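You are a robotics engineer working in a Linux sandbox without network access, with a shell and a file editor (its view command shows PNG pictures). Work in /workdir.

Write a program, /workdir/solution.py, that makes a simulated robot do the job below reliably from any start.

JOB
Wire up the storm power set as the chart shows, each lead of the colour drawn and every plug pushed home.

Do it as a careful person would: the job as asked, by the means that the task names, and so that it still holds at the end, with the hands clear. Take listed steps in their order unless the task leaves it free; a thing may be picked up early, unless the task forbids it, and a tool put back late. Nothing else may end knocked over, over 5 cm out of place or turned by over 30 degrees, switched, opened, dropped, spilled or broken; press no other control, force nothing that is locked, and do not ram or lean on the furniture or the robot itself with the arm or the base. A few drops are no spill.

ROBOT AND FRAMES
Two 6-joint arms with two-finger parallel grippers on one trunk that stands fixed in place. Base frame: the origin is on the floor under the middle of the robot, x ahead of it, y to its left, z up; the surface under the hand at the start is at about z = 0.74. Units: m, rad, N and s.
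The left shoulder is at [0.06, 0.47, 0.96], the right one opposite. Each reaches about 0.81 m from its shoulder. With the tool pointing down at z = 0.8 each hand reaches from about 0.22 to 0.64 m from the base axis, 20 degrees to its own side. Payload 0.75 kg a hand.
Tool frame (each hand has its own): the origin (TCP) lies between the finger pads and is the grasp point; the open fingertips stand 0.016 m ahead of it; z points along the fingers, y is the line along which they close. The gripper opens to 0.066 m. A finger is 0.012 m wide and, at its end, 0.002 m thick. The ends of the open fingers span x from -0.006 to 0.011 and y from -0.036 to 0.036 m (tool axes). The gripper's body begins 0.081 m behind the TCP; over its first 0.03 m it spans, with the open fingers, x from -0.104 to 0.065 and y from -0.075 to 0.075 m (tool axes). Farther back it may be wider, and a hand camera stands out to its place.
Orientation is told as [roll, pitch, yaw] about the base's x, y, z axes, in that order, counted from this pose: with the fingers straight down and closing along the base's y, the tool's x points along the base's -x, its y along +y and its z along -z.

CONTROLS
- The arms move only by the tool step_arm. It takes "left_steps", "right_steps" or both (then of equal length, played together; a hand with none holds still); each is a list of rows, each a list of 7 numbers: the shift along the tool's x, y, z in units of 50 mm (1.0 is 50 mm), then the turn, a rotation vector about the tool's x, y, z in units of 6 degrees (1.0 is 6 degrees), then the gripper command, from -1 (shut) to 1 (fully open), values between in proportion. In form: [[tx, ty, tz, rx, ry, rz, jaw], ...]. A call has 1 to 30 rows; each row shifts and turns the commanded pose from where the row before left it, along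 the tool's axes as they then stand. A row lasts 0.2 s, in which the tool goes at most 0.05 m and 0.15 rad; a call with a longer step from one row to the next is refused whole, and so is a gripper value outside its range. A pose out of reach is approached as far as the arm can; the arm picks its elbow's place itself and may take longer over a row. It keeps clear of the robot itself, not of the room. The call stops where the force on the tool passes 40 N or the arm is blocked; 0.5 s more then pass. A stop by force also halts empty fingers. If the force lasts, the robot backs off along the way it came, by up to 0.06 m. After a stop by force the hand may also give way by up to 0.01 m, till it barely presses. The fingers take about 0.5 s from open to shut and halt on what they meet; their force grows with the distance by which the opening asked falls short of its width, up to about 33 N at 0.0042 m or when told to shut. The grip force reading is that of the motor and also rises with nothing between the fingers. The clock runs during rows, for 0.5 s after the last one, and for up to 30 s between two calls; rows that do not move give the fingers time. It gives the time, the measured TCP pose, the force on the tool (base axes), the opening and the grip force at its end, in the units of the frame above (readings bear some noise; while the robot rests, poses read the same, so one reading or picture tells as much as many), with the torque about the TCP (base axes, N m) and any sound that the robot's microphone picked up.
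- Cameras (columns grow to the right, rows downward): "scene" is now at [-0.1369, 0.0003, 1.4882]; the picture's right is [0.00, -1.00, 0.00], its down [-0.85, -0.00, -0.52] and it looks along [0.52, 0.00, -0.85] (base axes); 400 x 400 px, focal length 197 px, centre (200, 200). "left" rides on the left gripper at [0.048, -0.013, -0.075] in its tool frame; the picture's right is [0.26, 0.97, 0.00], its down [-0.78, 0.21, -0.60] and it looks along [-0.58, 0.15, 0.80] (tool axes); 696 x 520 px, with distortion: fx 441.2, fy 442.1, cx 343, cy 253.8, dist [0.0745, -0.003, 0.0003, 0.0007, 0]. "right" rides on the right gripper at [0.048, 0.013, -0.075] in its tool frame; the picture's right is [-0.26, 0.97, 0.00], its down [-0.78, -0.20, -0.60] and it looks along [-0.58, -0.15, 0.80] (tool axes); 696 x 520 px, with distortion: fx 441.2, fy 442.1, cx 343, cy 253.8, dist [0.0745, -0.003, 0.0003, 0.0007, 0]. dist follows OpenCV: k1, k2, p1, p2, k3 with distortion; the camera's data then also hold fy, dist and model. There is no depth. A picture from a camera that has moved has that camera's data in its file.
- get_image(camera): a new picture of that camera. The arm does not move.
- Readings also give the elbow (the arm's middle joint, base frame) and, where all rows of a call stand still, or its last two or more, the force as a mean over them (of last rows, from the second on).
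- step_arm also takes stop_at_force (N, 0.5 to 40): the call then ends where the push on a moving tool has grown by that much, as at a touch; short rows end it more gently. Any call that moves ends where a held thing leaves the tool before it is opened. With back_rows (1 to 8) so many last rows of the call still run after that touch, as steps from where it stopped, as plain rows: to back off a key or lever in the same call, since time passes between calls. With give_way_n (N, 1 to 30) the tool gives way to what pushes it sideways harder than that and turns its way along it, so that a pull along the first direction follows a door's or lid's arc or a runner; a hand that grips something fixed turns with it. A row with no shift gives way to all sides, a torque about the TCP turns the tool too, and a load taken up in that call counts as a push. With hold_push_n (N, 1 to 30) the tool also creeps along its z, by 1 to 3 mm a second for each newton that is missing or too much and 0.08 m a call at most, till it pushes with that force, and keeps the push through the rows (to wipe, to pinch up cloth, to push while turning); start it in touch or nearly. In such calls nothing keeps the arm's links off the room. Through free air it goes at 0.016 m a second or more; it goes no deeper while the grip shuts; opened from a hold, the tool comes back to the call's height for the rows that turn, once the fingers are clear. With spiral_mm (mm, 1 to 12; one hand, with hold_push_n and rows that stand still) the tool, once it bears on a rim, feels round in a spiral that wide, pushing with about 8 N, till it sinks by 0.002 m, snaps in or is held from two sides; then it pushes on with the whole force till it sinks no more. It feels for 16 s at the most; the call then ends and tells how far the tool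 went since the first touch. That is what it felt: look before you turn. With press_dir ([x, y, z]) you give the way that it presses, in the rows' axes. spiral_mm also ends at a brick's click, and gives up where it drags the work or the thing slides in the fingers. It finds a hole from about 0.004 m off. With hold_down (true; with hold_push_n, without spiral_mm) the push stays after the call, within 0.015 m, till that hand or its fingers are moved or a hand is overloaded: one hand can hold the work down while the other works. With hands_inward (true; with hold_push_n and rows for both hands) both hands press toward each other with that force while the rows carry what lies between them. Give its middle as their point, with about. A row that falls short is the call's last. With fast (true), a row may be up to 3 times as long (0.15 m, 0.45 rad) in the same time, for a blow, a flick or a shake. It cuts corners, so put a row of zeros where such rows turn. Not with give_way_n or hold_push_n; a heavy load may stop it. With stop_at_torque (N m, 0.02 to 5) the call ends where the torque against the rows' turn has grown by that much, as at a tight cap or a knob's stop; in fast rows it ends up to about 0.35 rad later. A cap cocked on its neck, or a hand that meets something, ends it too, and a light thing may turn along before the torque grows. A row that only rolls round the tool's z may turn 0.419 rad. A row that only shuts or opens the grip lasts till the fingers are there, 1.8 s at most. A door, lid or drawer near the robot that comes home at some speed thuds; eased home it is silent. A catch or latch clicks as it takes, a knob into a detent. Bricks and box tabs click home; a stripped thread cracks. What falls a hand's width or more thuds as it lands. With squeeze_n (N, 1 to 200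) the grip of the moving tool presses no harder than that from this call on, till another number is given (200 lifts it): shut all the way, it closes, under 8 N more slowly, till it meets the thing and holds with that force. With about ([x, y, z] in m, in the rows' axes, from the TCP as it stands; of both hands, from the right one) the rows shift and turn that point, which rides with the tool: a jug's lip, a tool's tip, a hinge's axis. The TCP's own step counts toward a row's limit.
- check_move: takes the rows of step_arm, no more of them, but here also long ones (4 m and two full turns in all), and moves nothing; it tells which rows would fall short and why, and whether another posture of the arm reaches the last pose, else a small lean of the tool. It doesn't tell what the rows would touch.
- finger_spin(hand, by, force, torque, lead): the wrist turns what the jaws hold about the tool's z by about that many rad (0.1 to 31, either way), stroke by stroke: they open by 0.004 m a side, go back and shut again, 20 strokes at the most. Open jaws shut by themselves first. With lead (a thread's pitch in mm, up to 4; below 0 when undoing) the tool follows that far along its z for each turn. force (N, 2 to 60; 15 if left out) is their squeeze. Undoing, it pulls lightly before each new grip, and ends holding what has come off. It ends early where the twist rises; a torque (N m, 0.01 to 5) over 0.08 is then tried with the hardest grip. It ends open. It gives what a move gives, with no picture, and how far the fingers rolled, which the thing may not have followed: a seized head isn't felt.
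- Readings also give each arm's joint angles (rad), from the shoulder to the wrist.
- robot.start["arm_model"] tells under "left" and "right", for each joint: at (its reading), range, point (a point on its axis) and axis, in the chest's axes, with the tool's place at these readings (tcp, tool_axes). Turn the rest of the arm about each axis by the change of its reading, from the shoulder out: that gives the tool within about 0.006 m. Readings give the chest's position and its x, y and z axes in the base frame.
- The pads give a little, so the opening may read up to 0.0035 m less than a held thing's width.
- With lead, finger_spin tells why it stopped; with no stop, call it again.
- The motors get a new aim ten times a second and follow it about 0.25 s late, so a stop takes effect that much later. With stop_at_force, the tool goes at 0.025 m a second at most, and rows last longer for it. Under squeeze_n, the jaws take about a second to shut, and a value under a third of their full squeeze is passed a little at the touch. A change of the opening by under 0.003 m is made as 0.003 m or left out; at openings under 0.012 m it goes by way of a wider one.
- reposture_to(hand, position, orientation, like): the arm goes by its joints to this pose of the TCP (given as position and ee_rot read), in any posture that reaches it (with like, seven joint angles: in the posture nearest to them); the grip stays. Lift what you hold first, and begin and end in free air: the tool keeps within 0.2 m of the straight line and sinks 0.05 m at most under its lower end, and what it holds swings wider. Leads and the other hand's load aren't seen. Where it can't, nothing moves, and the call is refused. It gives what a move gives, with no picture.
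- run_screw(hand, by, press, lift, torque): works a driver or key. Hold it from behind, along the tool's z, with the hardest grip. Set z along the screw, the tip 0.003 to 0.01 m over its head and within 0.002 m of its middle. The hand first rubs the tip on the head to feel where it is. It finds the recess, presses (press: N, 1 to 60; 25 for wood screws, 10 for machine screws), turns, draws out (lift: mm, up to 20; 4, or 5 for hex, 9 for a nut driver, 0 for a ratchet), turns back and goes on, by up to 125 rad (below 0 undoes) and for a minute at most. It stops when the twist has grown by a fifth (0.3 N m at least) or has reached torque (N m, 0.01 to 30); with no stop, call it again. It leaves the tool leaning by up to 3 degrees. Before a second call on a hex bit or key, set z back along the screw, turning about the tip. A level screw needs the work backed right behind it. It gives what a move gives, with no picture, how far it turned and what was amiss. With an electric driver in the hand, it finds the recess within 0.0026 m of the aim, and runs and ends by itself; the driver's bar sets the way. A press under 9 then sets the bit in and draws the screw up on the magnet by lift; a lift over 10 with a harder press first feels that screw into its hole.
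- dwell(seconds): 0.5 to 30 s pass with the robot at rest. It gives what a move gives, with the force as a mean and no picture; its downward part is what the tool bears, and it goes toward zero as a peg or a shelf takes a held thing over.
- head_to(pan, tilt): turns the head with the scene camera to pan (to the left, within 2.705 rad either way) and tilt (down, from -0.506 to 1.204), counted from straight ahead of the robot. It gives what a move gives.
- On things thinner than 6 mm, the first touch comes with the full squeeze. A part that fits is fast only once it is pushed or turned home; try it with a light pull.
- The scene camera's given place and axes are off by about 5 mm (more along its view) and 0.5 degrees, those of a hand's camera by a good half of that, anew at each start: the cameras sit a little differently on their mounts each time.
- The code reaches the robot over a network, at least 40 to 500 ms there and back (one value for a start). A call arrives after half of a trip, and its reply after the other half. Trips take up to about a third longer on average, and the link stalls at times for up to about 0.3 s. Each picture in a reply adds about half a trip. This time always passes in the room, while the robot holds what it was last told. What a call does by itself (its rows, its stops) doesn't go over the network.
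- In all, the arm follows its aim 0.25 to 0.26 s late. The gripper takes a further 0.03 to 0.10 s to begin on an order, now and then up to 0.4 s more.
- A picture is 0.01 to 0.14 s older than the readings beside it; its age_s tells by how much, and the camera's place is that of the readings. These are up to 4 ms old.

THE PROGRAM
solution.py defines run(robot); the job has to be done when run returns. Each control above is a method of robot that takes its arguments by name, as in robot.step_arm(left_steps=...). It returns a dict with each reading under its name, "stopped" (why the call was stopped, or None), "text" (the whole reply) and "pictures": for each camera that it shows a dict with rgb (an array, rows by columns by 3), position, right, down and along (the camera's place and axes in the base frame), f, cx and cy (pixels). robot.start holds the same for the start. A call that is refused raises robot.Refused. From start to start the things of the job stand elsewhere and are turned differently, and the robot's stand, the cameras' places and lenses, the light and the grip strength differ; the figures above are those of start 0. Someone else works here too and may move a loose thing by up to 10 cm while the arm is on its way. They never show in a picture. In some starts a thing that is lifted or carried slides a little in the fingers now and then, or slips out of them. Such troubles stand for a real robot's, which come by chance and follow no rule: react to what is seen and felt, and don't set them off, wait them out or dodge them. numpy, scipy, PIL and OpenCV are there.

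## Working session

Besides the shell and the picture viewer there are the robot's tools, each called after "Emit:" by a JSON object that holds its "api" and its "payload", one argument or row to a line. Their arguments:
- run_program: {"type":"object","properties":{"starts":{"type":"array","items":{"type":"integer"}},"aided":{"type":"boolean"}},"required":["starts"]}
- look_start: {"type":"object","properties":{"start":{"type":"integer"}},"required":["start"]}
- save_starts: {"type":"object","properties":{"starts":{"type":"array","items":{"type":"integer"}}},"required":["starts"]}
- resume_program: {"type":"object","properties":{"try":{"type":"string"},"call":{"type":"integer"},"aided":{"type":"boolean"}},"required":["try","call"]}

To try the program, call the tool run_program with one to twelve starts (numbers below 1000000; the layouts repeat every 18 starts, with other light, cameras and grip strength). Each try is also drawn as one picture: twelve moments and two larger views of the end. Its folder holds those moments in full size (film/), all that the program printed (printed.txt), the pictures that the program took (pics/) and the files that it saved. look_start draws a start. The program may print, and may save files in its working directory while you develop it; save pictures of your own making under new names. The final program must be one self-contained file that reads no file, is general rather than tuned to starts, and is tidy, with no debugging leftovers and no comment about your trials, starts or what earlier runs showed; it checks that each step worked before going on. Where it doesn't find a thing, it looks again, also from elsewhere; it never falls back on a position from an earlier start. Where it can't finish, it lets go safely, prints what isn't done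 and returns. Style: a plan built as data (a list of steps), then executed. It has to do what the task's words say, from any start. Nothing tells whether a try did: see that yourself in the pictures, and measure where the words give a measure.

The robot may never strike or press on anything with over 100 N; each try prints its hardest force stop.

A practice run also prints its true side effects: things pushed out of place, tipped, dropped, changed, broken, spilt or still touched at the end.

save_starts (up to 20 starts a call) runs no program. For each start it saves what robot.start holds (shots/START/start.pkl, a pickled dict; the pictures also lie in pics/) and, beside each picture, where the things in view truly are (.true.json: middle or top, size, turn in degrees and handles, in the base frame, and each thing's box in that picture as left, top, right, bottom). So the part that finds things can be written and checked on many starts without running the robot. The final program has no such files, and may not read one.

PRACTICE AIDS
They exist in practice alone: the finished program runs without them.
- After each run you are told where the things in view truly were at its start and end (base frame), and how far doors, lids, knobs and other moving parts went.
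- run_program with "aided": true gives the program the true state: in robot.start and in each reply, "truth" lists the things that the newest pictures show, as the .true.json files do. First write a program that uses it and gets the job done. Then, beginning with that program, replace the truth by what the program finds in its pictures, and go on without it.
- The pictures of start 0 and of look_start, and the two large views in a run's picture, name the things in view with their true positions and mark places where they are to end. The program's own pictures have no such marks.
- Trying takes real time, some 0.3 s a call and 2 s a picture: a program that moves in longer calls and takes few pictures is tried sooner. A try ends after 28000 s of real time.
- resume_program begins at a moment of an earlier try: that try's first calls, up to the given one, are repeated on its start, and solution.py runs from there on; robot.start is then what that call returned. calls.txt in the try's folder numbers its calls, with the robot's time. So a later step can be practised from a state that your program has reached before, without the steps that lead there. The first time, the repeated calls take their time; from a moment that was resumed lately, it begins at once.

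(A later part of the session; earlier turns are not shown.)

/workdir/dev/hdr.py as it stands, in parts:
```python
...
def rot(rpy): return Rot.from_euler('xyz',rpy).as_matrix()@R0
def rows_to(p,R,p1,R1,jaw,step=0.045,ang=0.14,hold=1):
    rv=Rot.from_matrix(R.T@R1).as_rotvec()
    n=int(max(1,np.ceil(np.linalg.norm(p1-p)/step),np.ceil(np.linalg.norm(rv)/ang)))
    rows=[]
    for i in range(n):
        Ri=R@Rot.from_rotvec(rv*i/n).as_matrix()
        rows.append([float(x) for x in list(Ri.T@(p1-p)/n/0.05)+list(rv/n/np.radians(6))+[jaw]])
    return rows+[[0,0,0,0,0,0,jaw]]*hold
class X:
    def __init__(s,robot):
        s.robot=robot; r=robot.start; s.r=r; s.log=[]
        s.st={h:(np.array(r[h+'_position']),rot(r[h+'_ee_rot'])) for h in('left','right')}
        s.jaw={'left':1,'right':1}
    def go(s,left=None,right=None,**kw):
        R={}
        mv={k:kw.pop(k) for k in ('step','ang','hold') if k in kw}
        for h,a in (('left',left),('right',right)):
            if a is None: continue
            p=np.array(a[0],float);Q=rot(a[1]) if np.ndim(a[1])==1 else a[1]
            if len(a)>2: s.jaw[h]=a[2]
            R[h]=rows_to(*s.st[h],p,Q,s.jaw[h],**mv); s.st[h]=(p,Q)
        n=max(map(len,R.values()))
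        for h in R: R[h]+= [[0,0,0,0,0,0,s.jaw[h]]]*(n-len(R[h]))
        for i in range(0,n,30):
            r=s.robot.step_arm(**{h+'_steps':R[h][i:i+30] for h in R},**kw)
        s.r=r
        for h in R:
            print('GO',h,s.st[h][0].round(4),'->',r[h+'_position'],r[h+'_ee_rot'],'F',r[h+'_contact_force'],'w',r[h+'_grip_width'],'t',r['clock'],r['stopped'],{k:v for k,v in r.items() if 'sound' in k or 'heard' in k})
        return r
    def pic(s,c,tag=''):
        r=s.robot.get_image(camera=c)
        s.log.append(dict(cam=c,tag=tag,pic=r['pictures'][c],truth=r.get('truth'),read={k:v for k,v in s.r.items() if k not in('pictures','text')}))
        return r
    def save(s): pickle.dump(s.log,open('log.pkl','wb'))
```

View /workdir/v/a.png

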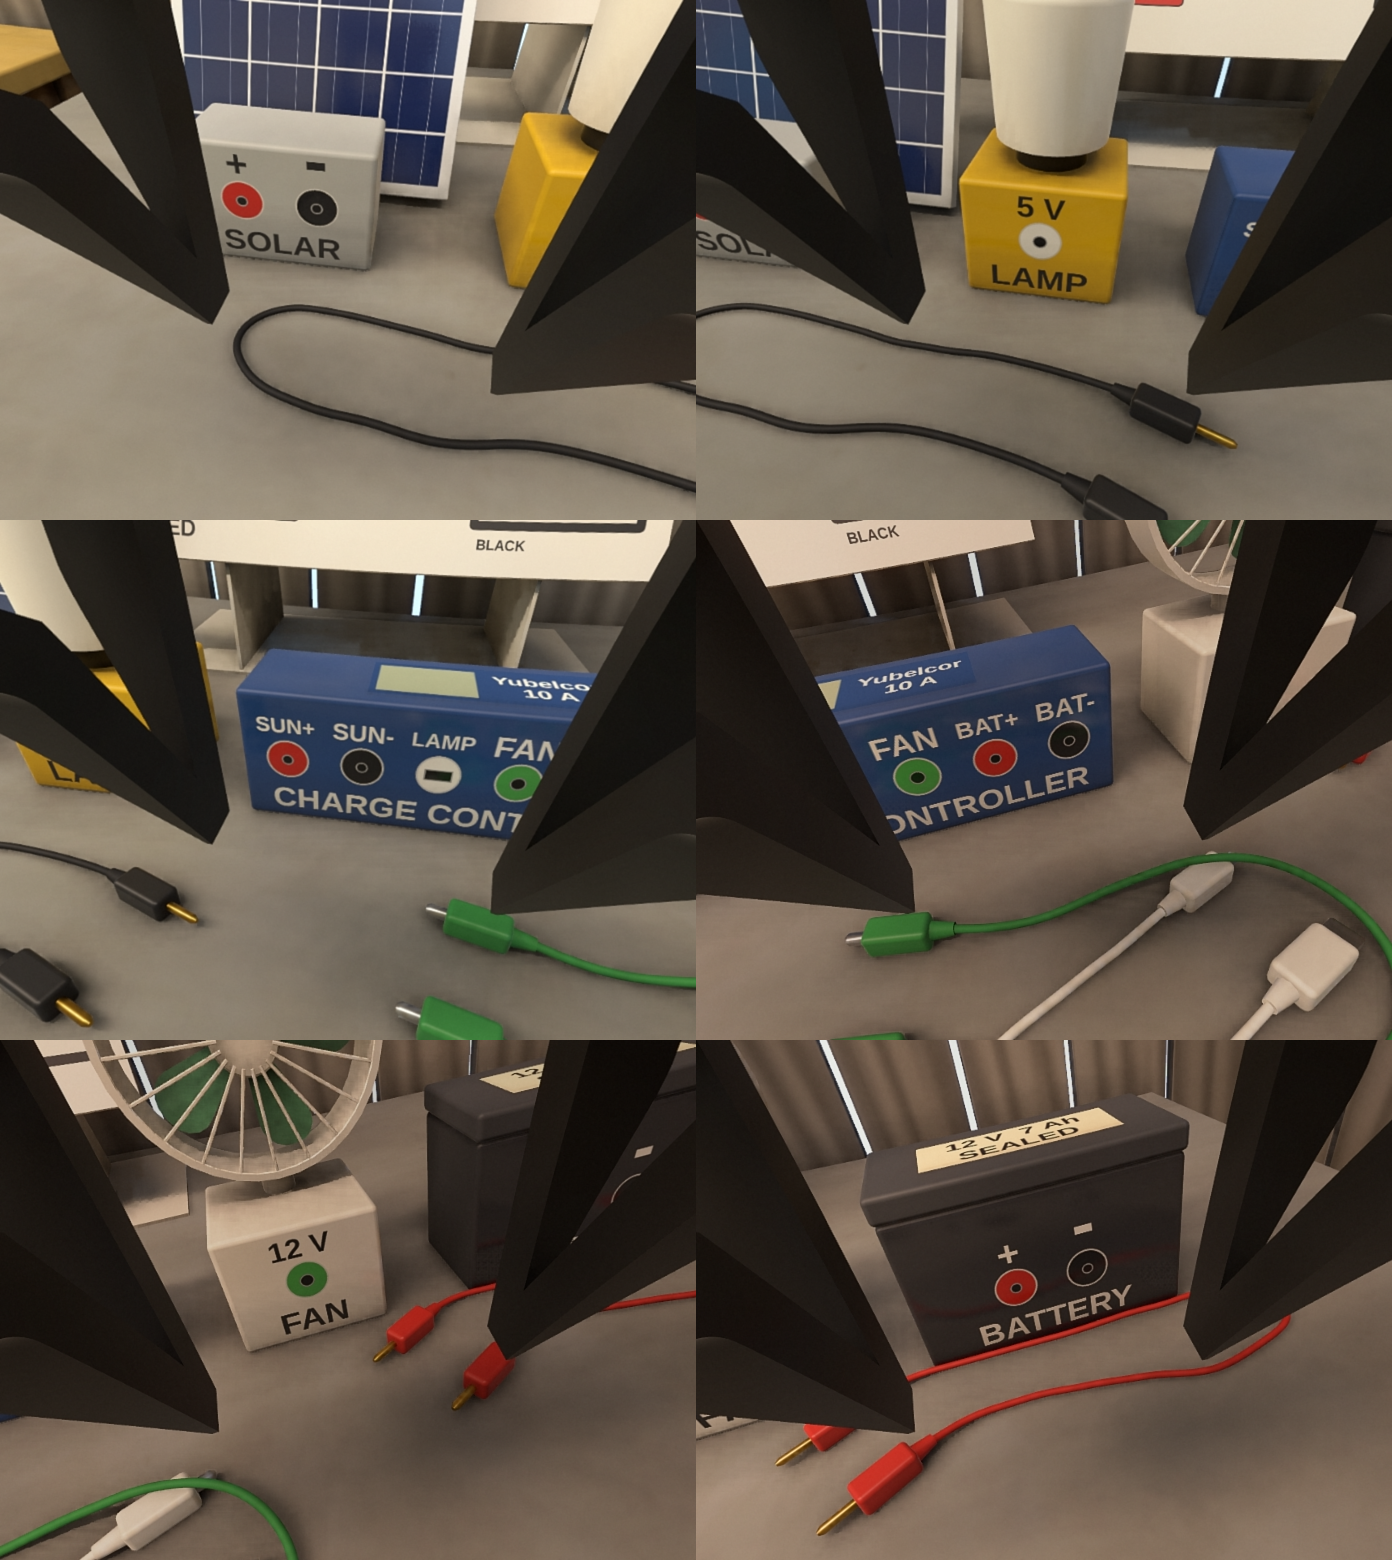

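```bash
cd /workdir; cat > dev/geo.py <<'EOF'
import numpy as np, cv2, pickle, json
from scipy.spatial.transform import Rotation as Rot
class Cam:
    def __init__(s,p,R=None,t=None):
        s.p=p; s.R=np.array([p['right'],p['down'],p['along']],float).T if R is None else R
        u,_,vt=np.linalg.svd(s.R); s.R=u@vt
        s.t=np.array(p['position'],float) if t is None else t
        s.K=np.array([[p['f'],0,p['cx']],[0,p.get('fy',p['f']),p['cy']],[0,0,1.]])
        s.d=np.array(p.get('dist',[0]*5),float)
    def proj(s,X):
        X=np.asarray(X,float); c=(X-s.t)@s.R
        z=np.maximum(c[...,2],1e-3);x=c[...,0]/z;y=c[...,1]/z;r=np.minimum(x*x+y*y,4);k1,k2,p1,p2,k3=s.d
        g=1+k1*r+k2*r*r
        xd=x*g+2*p1*x*y+p2*(r+2*x*x); yd=y*g+p1*(r+2*y*y)+2*p2*x*y
        return np.stack([s.K[0,0]*xd+s.K[0,2],s.K[1,1]*yd+s.K[1,2]],-1)
    def ray(s,uv):
        uv=np.asarray(uv,float);n=cv2.undistortPoints(uv.reshape(-1,1,2),s.K,s.d).reshape(uv.shape)
        d=np.concatenate([n,np.ones(n.shape[:-1]+(1,))],-1)@s.R.T
        return d/np.linalg.norm(d,axis=-1,keepdims=True)
    def onz(s,uv,z):
        d=s.ray(uv); return s.t+d*((z-s.t[2])/d[...,2])[...,None]
def warp(cam,img,o,ex,ey,w,h):
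    g=np.asarray(o)+np.arange(w)[None,:,None]*np.asarray(ex)+np.arange(h)[:,None,None]*np.asarray(ey)
    uv=cam.proj(g).astype('float32')
    return cv2.remap(img,uv[...,0],uv[...,1],cv2.INTER_CUBIC)
EOF
python3 -c "
import sys; sys.path.insert(0,'dev')
from geo import *
p=json.load(open('runs/002_start0/pics/004_scene.json')); c=Cam(p)
for n,pts in dict(solar=[(150,395),(213,395)],lamp=[(255,396),(312,396)],ctl=[(337,396),(491,396)],fan=[(517,396),(570,396)],bat=[(595,396),(695,396)],table=[(0,550),(840,550),(730,240),(90,240)]).items():
    print(n,c.onz(np.array(pts)/3+[60,30],0.74).round(3).tolist())
ims=[]
for i in range(18):
    s=pickle.load(open(f'shots/{i}/start.pkl','rb'));p=s['pictures']['scene']
    im=warp(Cam(p),p['rgb'],[0.75,0.65,0.74],[0,-0.003,0],[-0.003,0,0],433,200)[:,:,::-1].copy()
    cv2.putText(im,str(i),(5,25),0,1,(0,255,255),2)
    ims.append(im)
cv2.imwrite('v/a.png',np.vstack([np.hstack(ims[j*3:j*3+3]) for j in range(6)]))
"
```

```text
solar [[0.546, 0.457, 0.74], [0.546, 0.351, 0.74]]
lamp [[0.544, 0.28, 0.74], [0.545, 0.184, 0.74]]
ctl [[0.545, 0.142, 0.74], [0.546, -0.117, 0.74]]
fan [[0.546, -0.161, 0.74], [0.546, -0.25, 0.74]]
bat [[0.546, -0.292, 0.74], [0.547, -0.46, 0.74]]
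table [[0.252, 0.6, 0.74], [0.256, -0.597, 0.74], [0.974, -0.634, 0.74], [0.97, 0.683, 0.74]]
```

View /workdir/v/a.png

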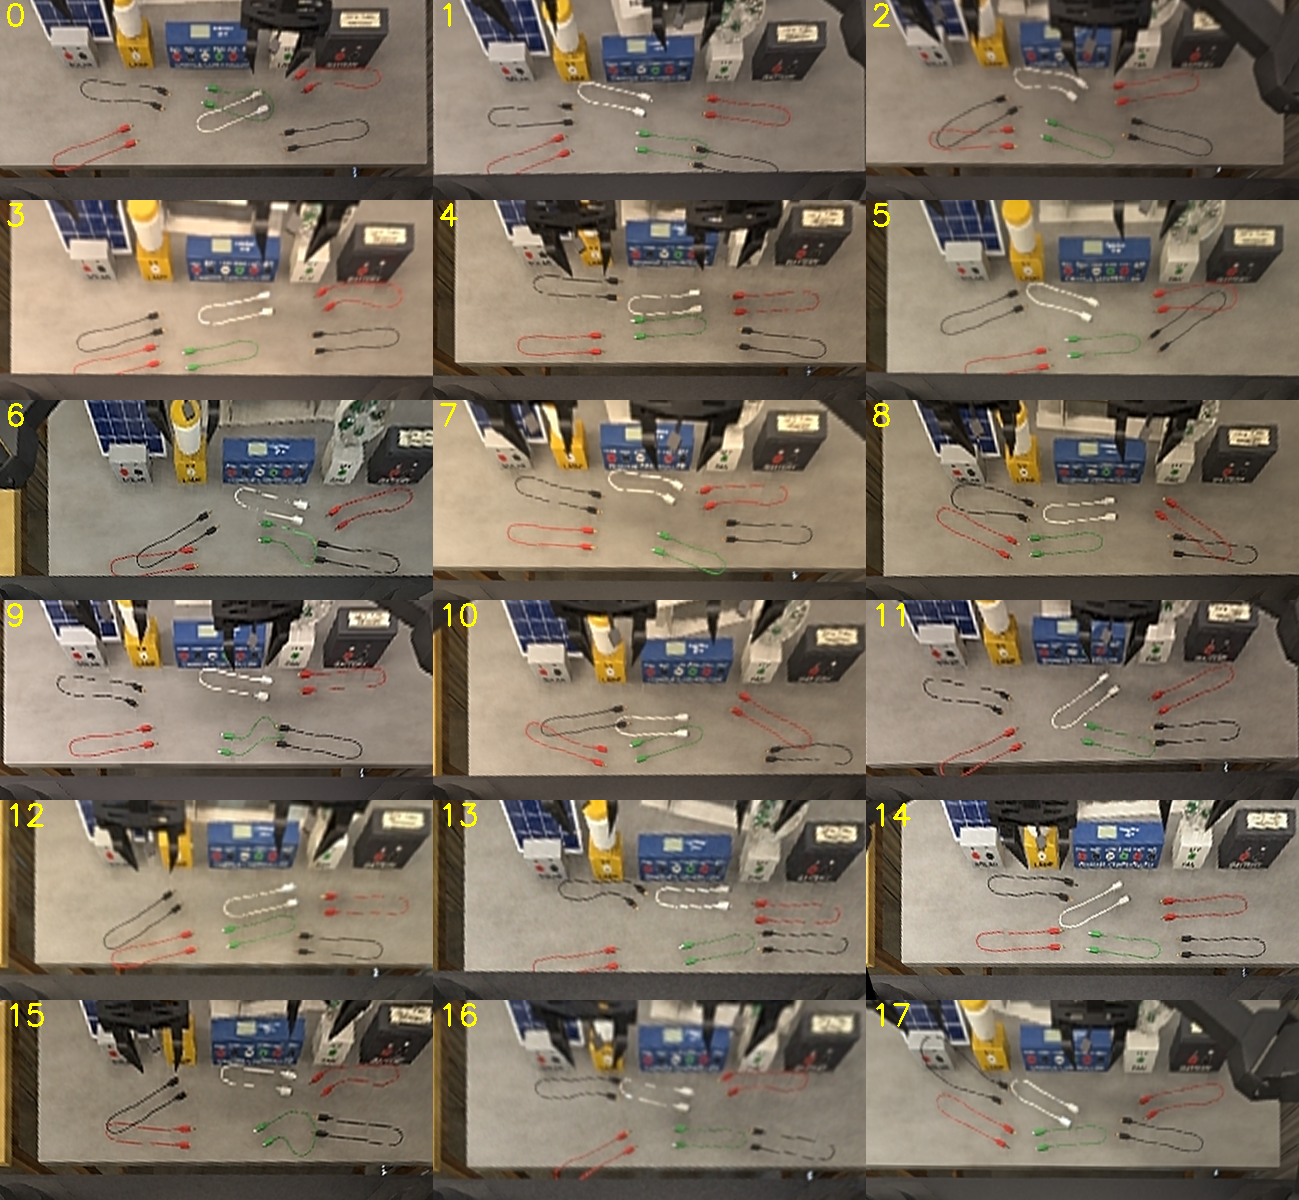

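```bash
cd /workdir; python3 -c "
import sys; sys.path.insert(0,'dev')
from geo import *
L=pickle.load(open('runs/003_start0/log.pkl','rb'))
ims=[]
for i,y in [(7,0.40),(9,0.23),(12,0.07),(11,-0.06),(10,-0.2),(8,-0.38)]:
    p=L[i]['pic']
    im=warp(Cam(p),p['rgb'],[0.546,y+0.085,0.825],[0,-0.00025,0],[0,0,-0.00025],680,400)[:,:,::-1].copy()
    ims.append(im)
cv2.imwrite('v/a.png',np.vstack([np.hstack(ims[j*2:j*2+2]) for j in range(3)]))
"
```

```text
(no output)
```

View /workdir/v/a.png

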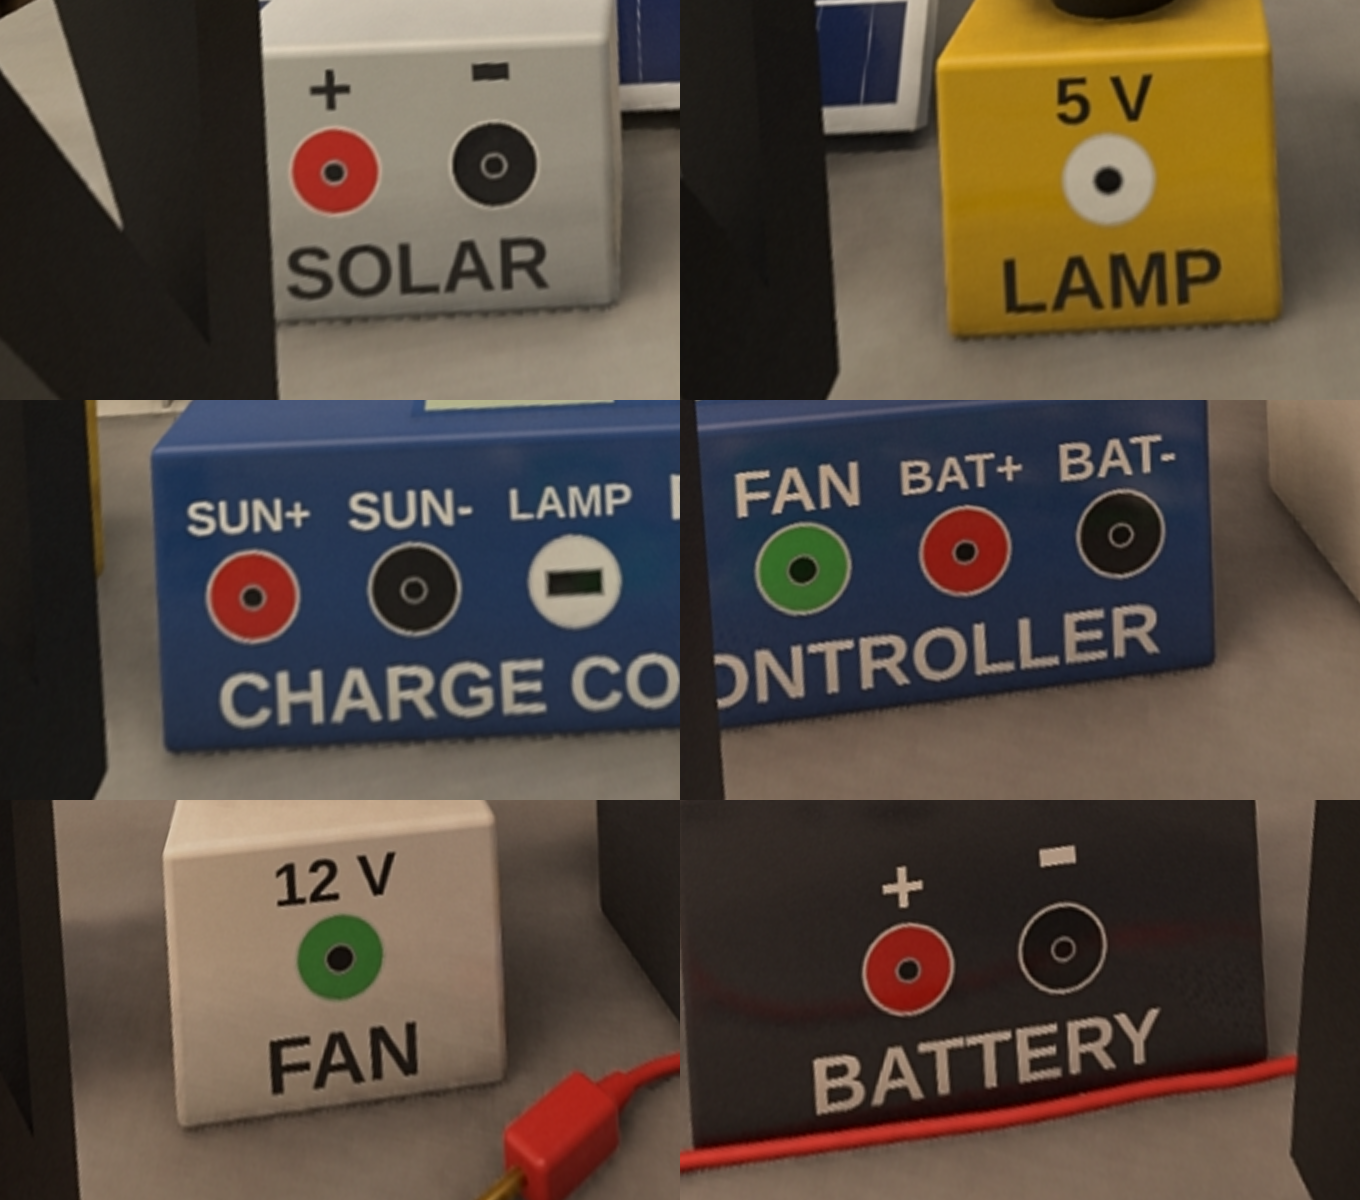

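```bash
cd /workdir; python3 -c "
import sys; sys.path.insert(0,'dev')
from geo import *
L=pickle.load(open('runs/003_start0/log.pkl','rb'))
print(L[4]['truth'][:3])
for i in range(18):
    s=pickle.load(open(f'shots/{i}/start.pkl','rb'))
    for c in ('left','right'):
        cam=Cam(s['pictures'][c]); e=[]
        for t in json.load(open(f'shots/{i}/pics/000_{c}.true.json'))['things']:
            if 'plug' in t['name'] and 'box' in t:
                b=t['box']
                if min(b[:2])>1 and b[2]<694 and b[3]<518:
                    e.append(((cam.onz([(b[0]+b[2])/2,(b[1]+b[3])/2],0.7465)-t['centre'])[:2]*1000).round().astype(int).tolist())
        print(i,c,e[:4],end=' | ')
    print()
m=s['arm_model']['right']; print(m)
"
```

```text
[{'name': 'red lead', 'centre': [0.294, 0.379, 0.742], 'corners': [[0.356, 0.281, 0.746], [0.277, 0.475, 0.742], [0.247, 0.461, 0.742], [0.311, 0.264, 0.746]], 'top_z': 0.746}, {'name': 'red plug', 'centre': [0.364, 0.257, 0.746], 'size': [0.013, 0.013, 0.054], 'yaw': -160.0, 'tilt': 90, 'foot_top_z': [0.74, 0.753]}, {'name': 'red plug', 'centre': [0.319, 0.241, 0.746], 'size': [0.013, 0.013, 0.054], 'yaw': -160.0, 'tilt': 90, 'foot_top_z': [0.74, 0.753]}]
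0 left [[6, -17], [9, -17], [7, -17]] | 0 right [[0, 3], [34, 1], [35, 5], [16, 6]] | 
1 left [[19, 28], [19, 26], [18, 29], [22, 28]] | 1 right [[-10, 18], [-10, 19], [-8, 20], [-8, 20]] | 
2 left [[-6, -12], [-6, -12]] | 2 right [[13, -6], [13, -7], [14, -6], [16, -7]] | 
3 left [] | 3 right [[12, -6], [8, -1], [8, -3], [9, -5]] | 
4 left [[31, -2], [31, -2], [26, -1], [27, -3]] | 4 right [[-18, 11], [-20, 11], [-15, 8], [-13, 9]] | 
5 left [[-4, -16], [-3, -18]] | 5 right [[-4, 11], [-4, 9], [2, 12], [2, 13]] | 
6 left [[6, 13]] | 6 right [] | 
7 left [[5, -8], [4, -8], [4, -9]] | 7 right [[-4, -7], [-12, -4], [2, -6], [1, -4]] | 
8 left [[-9, 10], [-9, 9]] | 8 right [[6, 6], [7, 7], [3, 10], [3, 7]] | 
9 left [[-37, -4], [-43, 2], [-42, -1]] | 9 right [[-2, -19], [-1, -13], [-11, -1]] | 
10 left [[-3, -15], [-6, -15], [-6, -18], [-5, -17]] | 10 right [[-2, 3], [-2, 3], [1, 5]] | 
11 left [[-11, 4]] | 11 right [[8, -13], [22, -20], [13, -7], [14, -11]] | 
12 left [[-12, -9], [-10, -9]] | 12 right [[-3, -24], [23, -27], [25, -5], [11, -15]] | 
13 left [[-5, 11], [-4, 11]] | 13 right [[17, -1], [18, -2], [20, 0], [17, 0]] | 
14 left [[1, 2], [4, 4], [2, 3]] | 14 right [[2, 14], [6, 10], [4, 4], [5, 4]] | 
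15 left [[10, -8], [14, -14], [11, -13]] | 15 right [[25, -26], [24, -26], [38, -30], [39, -30]] | 
16 left [[-31, -48], [-33, -61], [-31, -57]] | 16 right [[1, -9], [6, -11], [6, -10], [3, -9]] | 
17 left [[-3, 23], [-2, 22]] | 17 right [[-6, -7], [-7, -2], [-9, -3], [-6, -6]] | 
{'at': [0.99205, 0.70983, 0.0, 0.75154, 0.0007, 1.69629, 0.9896], 'range': [[-3.05433, 3.05433], [-1.81514, 1.22173], [0.0, 0.0], [0.03491, 3.10669], [-3.05433, 3.05433], [-1.8326, 2.19911], [-3.05433, 3.05433]], 'point': [[0.06, -0.47, -0.0481], [0.06, -0.47, 0.0], [0.06, -0.47, 0.0], [0.1916, -0.2685, 0.1888], [0.3004, -0.1021, 0.2106], [0.3548, -0.0189, 0.2215], [0.3538, -0.0203, 0.1168]], 'axis': [[0.0, 0.0, 1.0], [-0.8371, 0.547, 0.0], [0.0, 0.0, 0.0], [-0.8371, 0.547, 0.0], [0.5437, 0.8321, 0.1092], [-0.8372, 0.5469, 0.0007], [-0.0094, -0.013, -0.9999]], 'slides': [False, False, False, False, False, False, False], 'tcp': [0.353, -0.0215, 0.0218], 'tool_axes': [[-1.0, -0.0018, 0.0086], [-0.0019, 0.9999, -0.013], [-0.0086, -0.013, -0.9999]]}
```

```bash
cd /workdir
cat > dev/disc.py <<'EOF'
import sys; sys.path.insert(0,'/workdir/dev')
from geo import *
from scipy.special import ndtr
from scipy.optimize import least_squares
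COL=dict(red=(200,40,35),black=(35,35,35),white=(215,215,210),green=(55,150,65))
FACE=dict(solar=(160,162,158),lamp=(195,150,20),ctl=(40,65,115),fan=(205,200,195),bat=(45,45,48))
H=0.038
SOCK=[('solar',0.41,'red','b'),('solar',0.37,'black','b'),('lamp',0.22,'white','r'),
 ('ctl',0.10,'red','b'),('ctl',0.06,'black','b'),('ctl',0.02,'white','u'),('ctl',-0.02,'green','r'),('ctl',-0.06,'red','b'),('ctl',-0.10,'black','b'),
 ('fan',-0.22,'green','r'),('bat',-0.37,'red','b'),('bat',-0.41,'black','b')]
def sample(img,uv):
    sh=uv.shape[:-1]; u=uv.reshape(-1,2).astype('float32'); n=len(u); m=-n%1024
    u=np.vstack([u,np.zeros((m,2),'float32')]).reshape(-1,1024,2)
    return cv2.remap(img,u,None,cv2.INTER_LINEAR,borderMode=cv2.BORDER_CONSTANT).reshape((-1,)+img.shape[2:])[:n].reshape(sh+img.shape[2:])
def find(cam,img,centre,col,face,rng=0.03):
    """best shift in face plane of one disc"""
    a=np.arange(16)*np.pi/8; ring=np.stack([0*a,np.cos(a),np.sin(a)],1)
    pts=np.vstack([ring[::4]*0.0008,ring*0.006,ring*0.009,ring*0.0135]); T=np.array([(15,15,15)]*4+[COL[col]]*32+[FACE[face]]*16,float)
    g=np.arange(-rng,rng+1e-6,0.001); sh=np.stack(np.meshgrid(0,g,g,indexing='ij'),-1).reshape(-1,3)
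    v=sample(img,cam.proj(centre+sh[:,None]+pts)); 
    v=np.sqrt(v+1.);T=np.sqrt(T)
    v=v-v.mean(1,keepdims=True);T=T-T.mean(0)
    sc=(v*T).sum((1,2))/np.sqrt(((v*v).sum((1,2))+10)*(T*T).sum())
    return sh,sc
EOF
cat > dev/t1.py <<'EOF'
from disc import *
def fitdisc(cam,img,c,kind,prior=None):
    # free: centre (3), normal tilt (2), ring widths, blur
    g=np.stack(np.meshgrid(np.arange(696),np.arange(520)),-1).astype(float)
    u=cam.proj(c); x0,y0=np.maximum(u.astype(int)-90,0); g=g[y0:y0+180,x0:x0+180]; v=img[y0:y0+180,x0:x0+180]
    d=cam.ray(g)
    def coords(p,d):
        Q=Rot.from_rotvec([0,p[3],p[4]]).as_matrix(); cc=c+p[:3]
        t=(cam.t-cc)@Q; dd=d@Q
        return (t+dd*(-t[0]/dd[...,0])[...,None])[...,1:]
    p=np.array([0,0,0,0,0,0.0108,0.0025,0.0031,0.0])
    for it,sig in enumerate((3,1.5,None,None)):
        q=coords(p,d); r=np.linalg.norm(q,axis=-1); gr=np.hypot(*np.gradient(r)); m=r<(0.0135 if it else 0.015)
        if m.sum()<200: return None
        vv=(cv2.GaussianBlur(v,(0,0),sig) if sig else v)[m]; dm=d[m]; gm=np.maximum(gr[m],1e-5)
        def res(x,full=False):
            pp=p.copy(); pp[:len(x)]=x
            q=coords(pp,dm); r=np.linalg.norm(q,axis=-1); s=gm*np.hypot(sig or 0,0.9*np.exp(pp[8]))
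            o=ndtr((r-0.0115)/s); o2=ndtr((r-pp[5])/s)
            if kind=='u': rr=np.maximum(abs(q[:,0])-0.0068,abs(q[:,1])-0.003); h=ndtr(rr/s); h2=ndtr((rr-0.0006)/s)
            else: h=ndtr((r-pp[6])/s); h2=ndtr((r-pp[7])/s)
            B=np.stack([1-h,h2-o2,h-h2+o2-o,o],1)
            co=np.linalg.solve(B.T@B+1e-3*np.eye(4),B.T@vv)
            if full: return co,np.sqrt(np.mean((B@co-vv)**2))
            return np.r_[(B@co-vv).ravel(),pp[3:5]*20,(pp[5:8]-[0.0108,0.0025,0.0031])*2e4]
        n=5 if sig else 9
        s=least_squares(res,p[:n],x_scale=np.array([1e-3]*3+[.02]*2+[2e-4]*3+[.2])[:n],loss='soft_l1',f_scale=8,max_nfev=15); p[:n]=s.x
    co,rms=res(p,True)
    return p,co,rms
if __name__=='__main__':
  out=[]
  for st,(X0,Y0) in {0:(0.546,0.012),6:(0.50,-0.145),13:(0.51,-0.10)}.items():
    L=pickle.load(open(f'../runs/003_start{st}/log.pkl','rb'))
    for i,l in enumerate(L[:19]):
        if l['cam']=='scene': continue
        cam=Cam(l['pic']); img=l['pic']['rgb'].astype('float32'); bl=cv2.GaussianBlur(img,(0,0),1.0)
        for k,(dev,y,col,kind) in enumerate(SOCK):
            c=np.array([X0,Y0+y,0.74+H]); u=cam.proj(c)
            if not(30<u[0]<666 and 30<u[1]<490) or np.linalg.norm(c-cam.t)>0.33: continue
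            sh,sc=find(cam,bl,c,col,dev); b=sc.argmax()
            if sc[b]<0.8: continue
            f=fitdisc(cam,img,c+sh[b],kind)
            if f is None: continue
            p,co,rms=f
            if rms<7:
                cc=c+sh[b]+p[:3]; n=Rot.from_rotvec([0,p[3],p[4]]).as_matrix()[:,0]
                out.append(dict(st=st,i=i,k=k,c=(cc-cam.t)@cam.R,n=n@cam.R,p=p,co=co,rms=rms))
                if st==0: print(st,i,l['cam'][0],k,col,round(sc[b],2),cc.round(4),np.degrees(p[3:5]).round(1),(p[5:8]*1000).round(2),round(0.9*np.exp(p[8]),2),round(rms,1))
  pickle.dump(out,open('discs.pkl','wb'))
EOF
cd dev; time python3 t1.py
```

```text
0 7 l 0 red 0.98 [0.5437 0.4004 0.7836] [-1.8  1. ] [10.51  2.46  3.02] 0.69 6.2
0 7 l 1 black 0.98 [0.5546 0.3633 0.7787] [-0.8  0.8] [11.2   2.75  3.06] 0.76 5.8
0 8 r 10 red 0.96 [ 0.5452 -0.352   0.7833] [0.1 6.7] [10.56  2.57  2.99] 0.5 6.0
0 9 l 2 white 0.99 [0.5372 0.2069 0.786 ] [-1.3  0.8] [10.67  3.28  3.24] 0.91 5.7
0 10 r 9 green 0.99 [ 0.5462 -0.2     0.7855] [-0.6  6.4] [10.69  3.31  3.75] 0.57 3.9
0 11 r 6 green 0.95 [ 0.5417 -0.0068  0.7857] [-1.6  5.7] [10.51  3.31  3.66] 0.56 5.7
0 11 r 7 red 0.98 [ 0.5456 -0.0463  0.7876] [-1.6  5.8] [10.5   2.53  2.99] 0.53 5.9
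0 12 l 3 red 0.98 [0.5424 0.0908 0.7784] [-0.1  0.3] [10.37  2.48  3.03] 0.65 5.2
0 12 l 4 black 0.92 [0.5435 0.0513 0.7795] [0.  0.3] [10.45  2.51  3.05] 0.67 5.2
0 13 l 1 black 0.98 [0.5476 0.3613 0.7811] [-0.4  0.1] [10.85  2.59  3.12] 0.73 6.4
0 14 r 10 red 0.95 [ 0.5443 -0.3521  0.7829] [0.3 6.9] [10.55  2.57  3.  ] 0.55 6.7
0 17 r 7 red 0.97 [ 0.5439 -0.0474  0.7863] [-1.2  5.9] [10.57  2.6   3.01] 0.55 6.7
0 18 l 4 black 0.89 [0.5433 0.0523 0.779 ] [ 0.4 -0.1] [10.5   2.56  3.07] 0.67 6.4
real	1m22.307s
user	2m10.113s
sys	0m2.593s
```

```bash
cd /workdir; python3 - <<'EOF'
s=open('dev/hdr.py').read()
s=s.replace("print('GO',h,s.st[h][0].round(4),'->',r[h+'_position'],r[h+'_ee_rot'],'F',r[h+'_contact_force'],'w',r[h+'_grip_width'],'t',r['clock'],r['stopped'],{k:v for k,v in r.items() if 'sound' in k or 'heard' in k})",
"P('GO',h[0],s.st[h][0].round(4),'->',r[h+'_position'],r[h+'_ee_rot'],'F',r[h+'_contact_force'],'w',r[h+'_grip_width'],r[h+'_finger_force'],'t',r['clock'],r['stopped'],{k:v for k,v in r.items() if k not in s.keys})")
s=s.replace("s.jaw={'left':1,'right':1}","s.jaw={'left':1,'right':1}; s.keys=set(r)|{'truth','left_mean force','right_mean force',\"left joints allow a turn about the tool's z of\",\"right joints allow a turn about the tool's z of\"}")
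s=s.replace("R0=","def P(*a):\n    with open('log.txt','a') as f: print(*a,file=f)\nR0=",1)
s=s.replace("        return r\n    def save","        s.save(); P('PIC',len(s.log)-1,c,tag); return r\n    def save")
open('dev/hdr.py','w').write(s)
EOF
cat dev/hdr.py > solution.py; cat >> solution.py <<'EOF'
def J(w): return w/0.033-1
def grasp(x,h,c,yaw,th,off):
    psi=np.radians(yaw+90); d=np.array([np.cos(psi),np.sin(psi),0]); R=rot([0,-th,psi])
    b=np.array([c[0],c[1],0.7465])-off*d
    tcp=b-R[:,2]*0.009
    x.go(**{h:(tcp+[0,0,0.09],R,J(0.034))}); x.pic(h,'above')
    x.go(**{h:(tcp+[0,0,0.025],R)}); x.pic(h,'near')
    r=x.go(**{h:(tcp+[0,0,-0.02],R)},stop_at_force=6,step=0.005)
    x.pic(h,'touch')
    r=x.robot.step_arm(**{h+'_steps':[[0,0,0,0,0,0,x.jaw[h]]]*2}); P('still',r[h+'_position'],r[h+'_contact_force'])
    x.st[h]=(np.array(r[h+'_position']),R)
    x.go(**{h:(x.st[h][0],R,-1)},hold=3); x.pic(h,'shut')
    x.go(**{h:(x.st[h][0]+[0,0,0.06],R)}); x.pic(h,'lift')
def run(robot):
    x=X(robot)
    x.go(left=([0.36,0.25,0.95],[0,0,-0.6]),right=([0.36,-0.3,0.95],[0,0,0.6]))
    for h,c,yaw,th,s in (('left',(0.428,0.163),159,0.35,(0.5433,0.0523,0.779)),('right',(0.479,-0.285),30,0.65,(0.5443,-0.3521,0.7829))):
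        grasp(x,h,c,yaw,th,0.004)
        R=rot([0,-th,0 if h=='left' else 0.1])
        for gap in (0.04,0.015):
            x.go(**{h:(np.array(s)-[0.031+gap,0,0]-R[:,2]*0.009,R)}); x.pic(h,'gap')
    x.pic('scene')
EOF
```

```text
(no output)
```

Emit:
{"api": "run_program", "payload": {
  "starts": [0],
  "aided": true
}}

```text
start 0: the program ran to its end; ended at 35 s after 32 calls; force stops 1, the hardest at 47 N; side effects: st lead black1 b is still touched; picture: runs/004_start0/film.png
truly, at the start (base frame, m): red lead middle [0.294, 0.379, 0.742]; red plug middle [0.364, 0.257, 0.746], turned -160.0 degrees; red plug middle [0.319, 0.241, 0.746], turned -160.0 degrees; green lead middle [0.433, -0.106, 0.746]; green plug middle [0.434, 0.009, 0.746], turned -13.0 degrees; green plug middle [0.481, -0.002, 0.746], turned -13.0 degrees; black lead middle [0.476, 0.289, 0.742]; black plug middle [0.473, 0.145, 0.746], turned 159.0 degrees; black plug middle [0.428, 0.163, 0.746], turned 159.0 degrees; red lead middle [0.52, -0.404, 0.742]; red plug middle [0.479, -0.285, 0.746], turned 30.0 degrees; red plug middle [0.521, -0.26, 0.746], turned 30.0 degrees; white lead middle [0.4, -0.034, 0.742]; white plug middle [0.463, -0.133, 0.746], turned -159.0 degrees; white plug middle [0.418, -0.15, 0.746], turned -160.0 degrees; black lead middle [0.352, -0.366, 0.742]
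truly, at the end (base frame, m): red lead middle [0.294, 0.378, 0.742]; red plug middle [0.361, 0.256, 0.746], turned -165.0 degrees; red plug middle [0.319, 0.241, 0.746], turned -160.0 degrees; green lead middle [0.433, -0.106, 0.746]; green plug middle [0.481, -0.002, 0.746], turned -13.0 degrees; black lead middle [0.381, 0.119, 0.749]; black plug middle [0.522, 0.12, 0.746], turned -123.0 degrees; black plug middle [0.503, 0.059, 0.782], turned -90.0 degrees; red lead middle [0.52, -0.404, 0.742]; red plug middle [0.521, -0.26, 0.746], turned 30.0 degrees; white lead middle [0.4, -0.034, 0.742]; white plug middle [0.418, -0.15, 0.746], turned -160.0 degrees; black lead middle [0.352, -0.366, 0.742]; wiring chart middle [0.835, 0.077, 0.918], turned -88.0 degrees
```

```bash
cd /workdir; cat > dev/mont.py <<'EOF'
import sys,pickle,cv2,numpy as np
# usage: mont.py run idx,idx.. [x0,y0,w,h] [scale] [cols]
L=pickle.load(open(f'/workdir/runs/{sys.argv[1]}/log.pkl','rb'))
idx=[int(i) for i in sys.argv[2].split(',')]
x0,y0,w,h=map(int,sys.argv[3].split(',')) if len(sys.argv)>3 else (0,0,696,520)
sc=float(sys.argv[4]) if len(sys.argv)>4 else 1; cols=int(sys.argv[5]) if len(sys.argv)>5 else 2
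ims=[]
for i in idx:
    im=L[i]['pic']['rgb'][:,:,::-1]
    im=im[::-1,::-1][y0:y0+h,x0:x0+w] if L[i]['cam']!='scene' else cv2.resize(im[50:230,70:330],(w,h),interpolation=cv2.INTER_CUBIC)
    im=cv2.resize((255*(im/255.)**0.8).astype('uint8'),None,fx=sc,fy=sc,interpolation=cv2.INTER_CUBIC if sc>1 else cv2.INTER_AREA)
    cv2.putText(im,f"{i} {L[i]['tag']}",(3,14),0,0.5,(0,255,255),1); ims.append(im)
while len(ims)%cols: ims.append(ims[0]*0)
cv2.imwrite('/workdir/v/a.png',np.vstack([np.hstack(ims[j:j+cols]) for j in range(0,len(ims),cols)]))
EOF
cat runs/004_start0/log.txt; python3 dev/mont.py 004_start0 1,2,3,4,5,6,8,9,10,11,12,13 180,130,340,340 1 4
```

```text
GO l [0.36 0.25 0.95] -> [0.36, 0.2491, 0.9457] [-0.003, 0.016, -0.595] F [4.2, -3.6, 0.9] w 0.066 0.1 t 1.9 None {}
GO r [ 0.36 -0.3   0.95] -> [0.3588, -0.2989, 0.947] [0.007, 0.009, 0.604] F [4.3, 3.6, 1.1] w 0.066 0.1 t 1.9 None {}
GO l [0.4305 0.1696 0.845 ] -> [0.4291, 0.1679, 0.8489] [0.005, -0.351, -1.939] F [-5.9, 4.0, 0.6] w 0.0341 0.0 t 4.7 None {}
PIC 0 left above
GO l [0.4305 0.1696 0.78  ] -> [0.4335, 0.1662, 0.7892] [0.014, -0.356, -1.944] F [1.7, -0.9, 2.7] w 0.0341 0.1 t 6.2 None {}
PIC 1 left near
GO l [0.4305 0.1696 0.735 ] -> [0.4328, 0.1667, 0.7589] [0.01, -0.356, -1.94] F [-4.1, 2.0, 5.3] w 0.0339 0.1 t 8.8 stopped in row 9 (left hand): the force on the tool changed by as much as was asked; the commanded pose now lies on the row's line, as far along as the tool got {'stopped in row 9 (left hand)': "the force on the tool changed by as much as was asked; the commanded pose now lies on the row's line, as far along as the tool got"}
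PIC 2 left touch
still [0.4327, 0.1666, 0.759] [-3.2, 2.1, 1.5]
GO l [0.4327 0.1666 0.759 ] -> [0.433, 0.1661, 0.7594] [0.012, -0.358, -1.946] F [-0.4, 0.3, 0.4] w 0.0119 33.2 t 11.8 None {}
PIC 3 left shut
GO l [0.4327 0.1666 0.819 ] -> [0.4277, 0.1688, 0.8039] [-0.014, -0.356, -1.939] F [1.1, -1.8, -3.7] w 0.0119 32.9 t 13.2 None {}
PIC 4 left lift
GO l [0.4692 0.0523 0.7875] -> [0.4705, 0.0552, 0.7916] [-0.007, -0.365, 0.005] F [-5.5, 7.5, 1.6] w 0.0119 33.1 t 17.1 None {}
PIC 5 left gap
GO l [0.4942 0.0523 0.7875] -> [0.4941, 0.0532, 0.7933] [-0.007, -0.366, 0.002] F [-7.6, 8.5, 1.5] w 0.0119 33.4 t 18.4 None {}
PIC 6 left gap
GO r [ 0.4837 -0.2932  0.8437] -> [0.4791, -0.2903, 0.8408] [0.011, -0.655, 2.091] F [-7.4, -0.8, 0.9] w 0.0341 0.2 t 21.9 None {}
PIC 7 right above
GO r [ 0.4837 -0.2932  0.7787] -> [0.4829, -0.2896, 0.8204] [-0.056, -0.667, 2.159] F [-6.8, -2.3, 5.4] w 0.0328 0.0 t 23.4 stopped in row 3 (right hand): the force on the tool passed its limit at 47 N (the readings are from after the stop); the commanded pose is now the measured one {'stops so far': '1, the hardest at 47 N', 'stopped in row 3 (right hand)': 'the force on the tool passed its limit at 47 N (the readings are from after the stop); the commanded pose is now the measured one'}
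PIC 8 right near
GO r [ 0.4837 -0.2932  0.7337] -> [0.4834, -0.2896, 0.8204] [-0.061, -0.663, 2.164] F [-4.6, -1.5, 3.7] w 0.0328 0.1 t 24.7 stopped in row 2 (right hand): the force on the tool changed by as much as was asked; the commanded pose now lies on the row's line, as far along as the tool got {'stops so far': '1, the hardest at 47 N', 'stopped in row 2 (right hand)': "the force on the tool changed by as much as was asked; the commanded pose now lies on the row's line, as far along as the tool got"}
PIC 9 right touch
still [0.4834, -0.2896, 0.8204] [-0.9, -2.0, 3.1]
GO r [ 0.4834 -0.2896  0.8204] -> [0.4844, -0.2898, 0.82] [-0.059, -0.66, 2.155] F [2.6, 0.0, -0.5] w 0.0 25.6 t 27.6 None {'stops so far': '1, the hardest at 47 N'}
PIC 10 right shut
GO r [ 0.4834 -0.2896  0.8804] -> [0.4772, -0.2911, 0.8686] [-0.028, -0.667, 2.138] F [-0.3, 0.2, -3.5] w 0.0 26.1 t 29.1 None {'stops so far': '1, the hardest at 47 N'}
PIC 11 right lift
GO r [ 0.4679 -0.3526  0.7901] -> [0.4773, -0.348, 0.8012] [0.024, -0.711, 0.264] F [2.0, -0.1, 1.2] w 0.0 26.3 t 33.0 None {'right hand out of reach, approached as far as the arm can': 'row 15 (row 15: joint 4, 6 at its end (1 is at the shoulder); short by 0.007 m and 0.14 rad)', 'stops so far': '1, the hardest at 47 N'}
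PIC 12 right gap
GO r [ 0.4929 -0.3526  0.7901] -> [0.4957, -0.3422, 0.8016] [0.024, -0.707, 0.271] F [-4.3, -1.3, 1.5] w 0.0 26.1 t 34.3 None {'stops so far': '1, the hardest at 47 N'}
PIC 13 right gap
PIC 14 scene 
```

View /workdir/v/a.png

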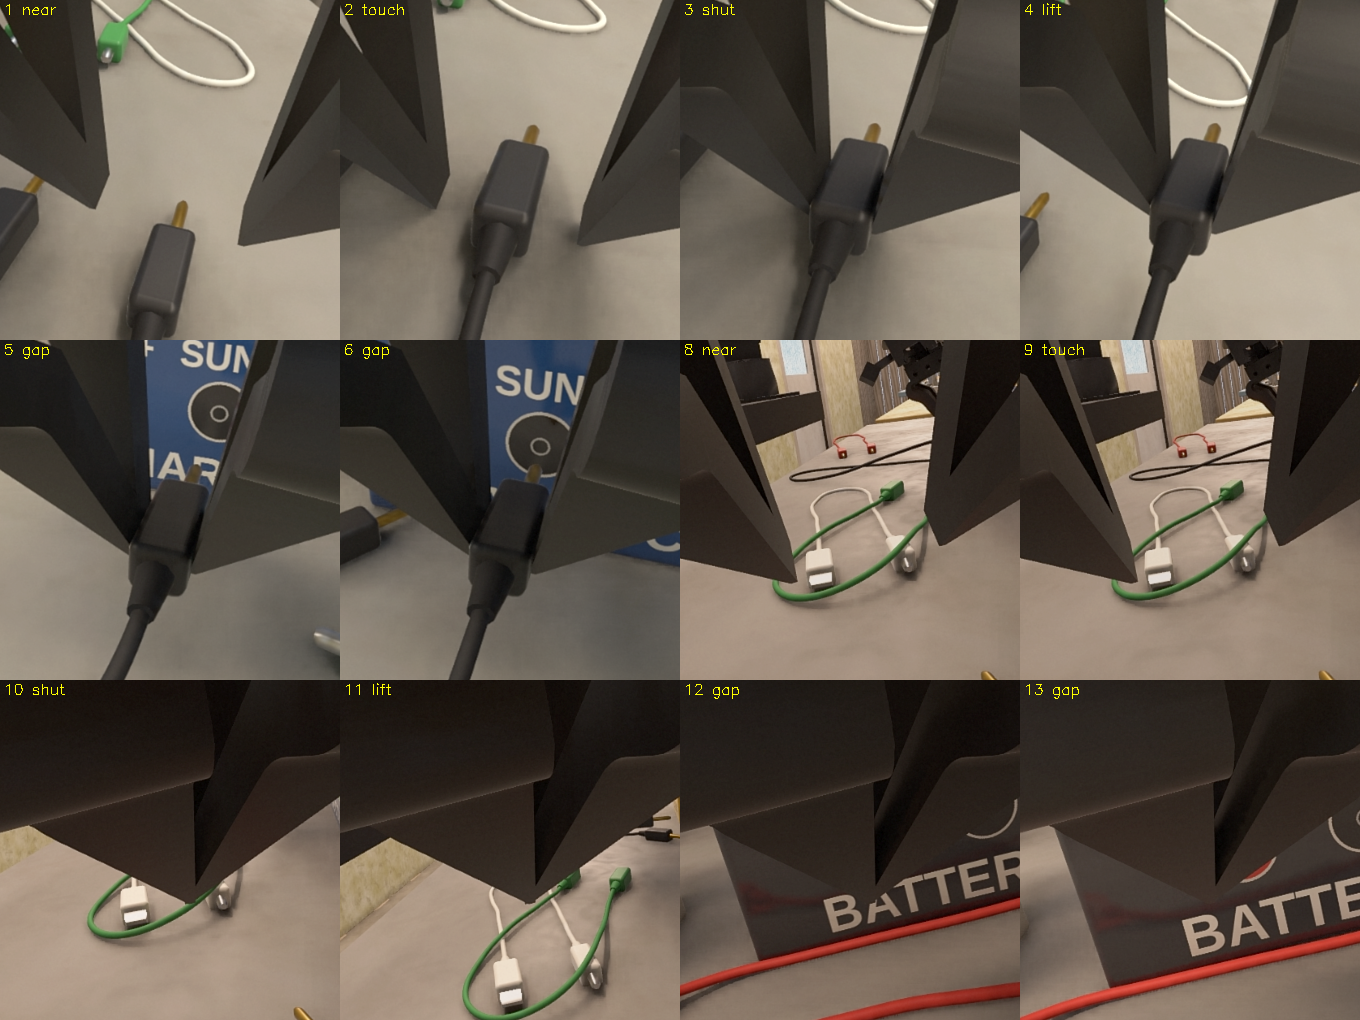

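```bash
cd /workdir/dev; cat > t2.py <<'EOF'
from geo import *
R0=np.diag([-1.,1,-1])
def rot(rpy): return Rot.from_euler('xyz',rpy).as_matrix()@R0
ims=[]
for st in (0,13):
  L=[l for l in pickle.load(open(f'../runs/003_start{st}/log.pkl','rb')) if l['tag']=='grip']
  for j,ax in ((0,0),(2,1),(3,1)):
    l=L[j]; R=rot(l['read']['left_ee_rot']); p=np.array(l['read']['left_position'])
    e=R[:,ax]*(-1 if j!=2 else -1)
    if e[0]<0: e=-e
    im=warp(Cam(l['pic']),l['pic']['rgb'],p-e*0.10-R[:,2]*0.26,e*0.0006,R[:,2]*0.0006,400,500)[:,:,::-1]
    im=(255*(im/255.)**0.5).astype('uint8').copy()
    for k in range(-10,15,2):
        x=int((0.10+k*0.01)/0.0006); cv2.line(im,(x,0),(x,500),(0,255,0) if k==0 else (255,200,0),1) if k%4==0 else 0
    for k in range(-24,5,4):
        y=int((0.26+k*0.01)/0.0006); cv2.line(im,(0,y),(400,y),(0,255,0) if k==0 else (255,200,0),1)
    ims.append(im)
cv2.imwrite('../v/a.png',np.vstack([np.hstack(ims[:3]),np.hstack(ims[3:])]))
EOF
python3 t2.py
```

```text
(no output)
```

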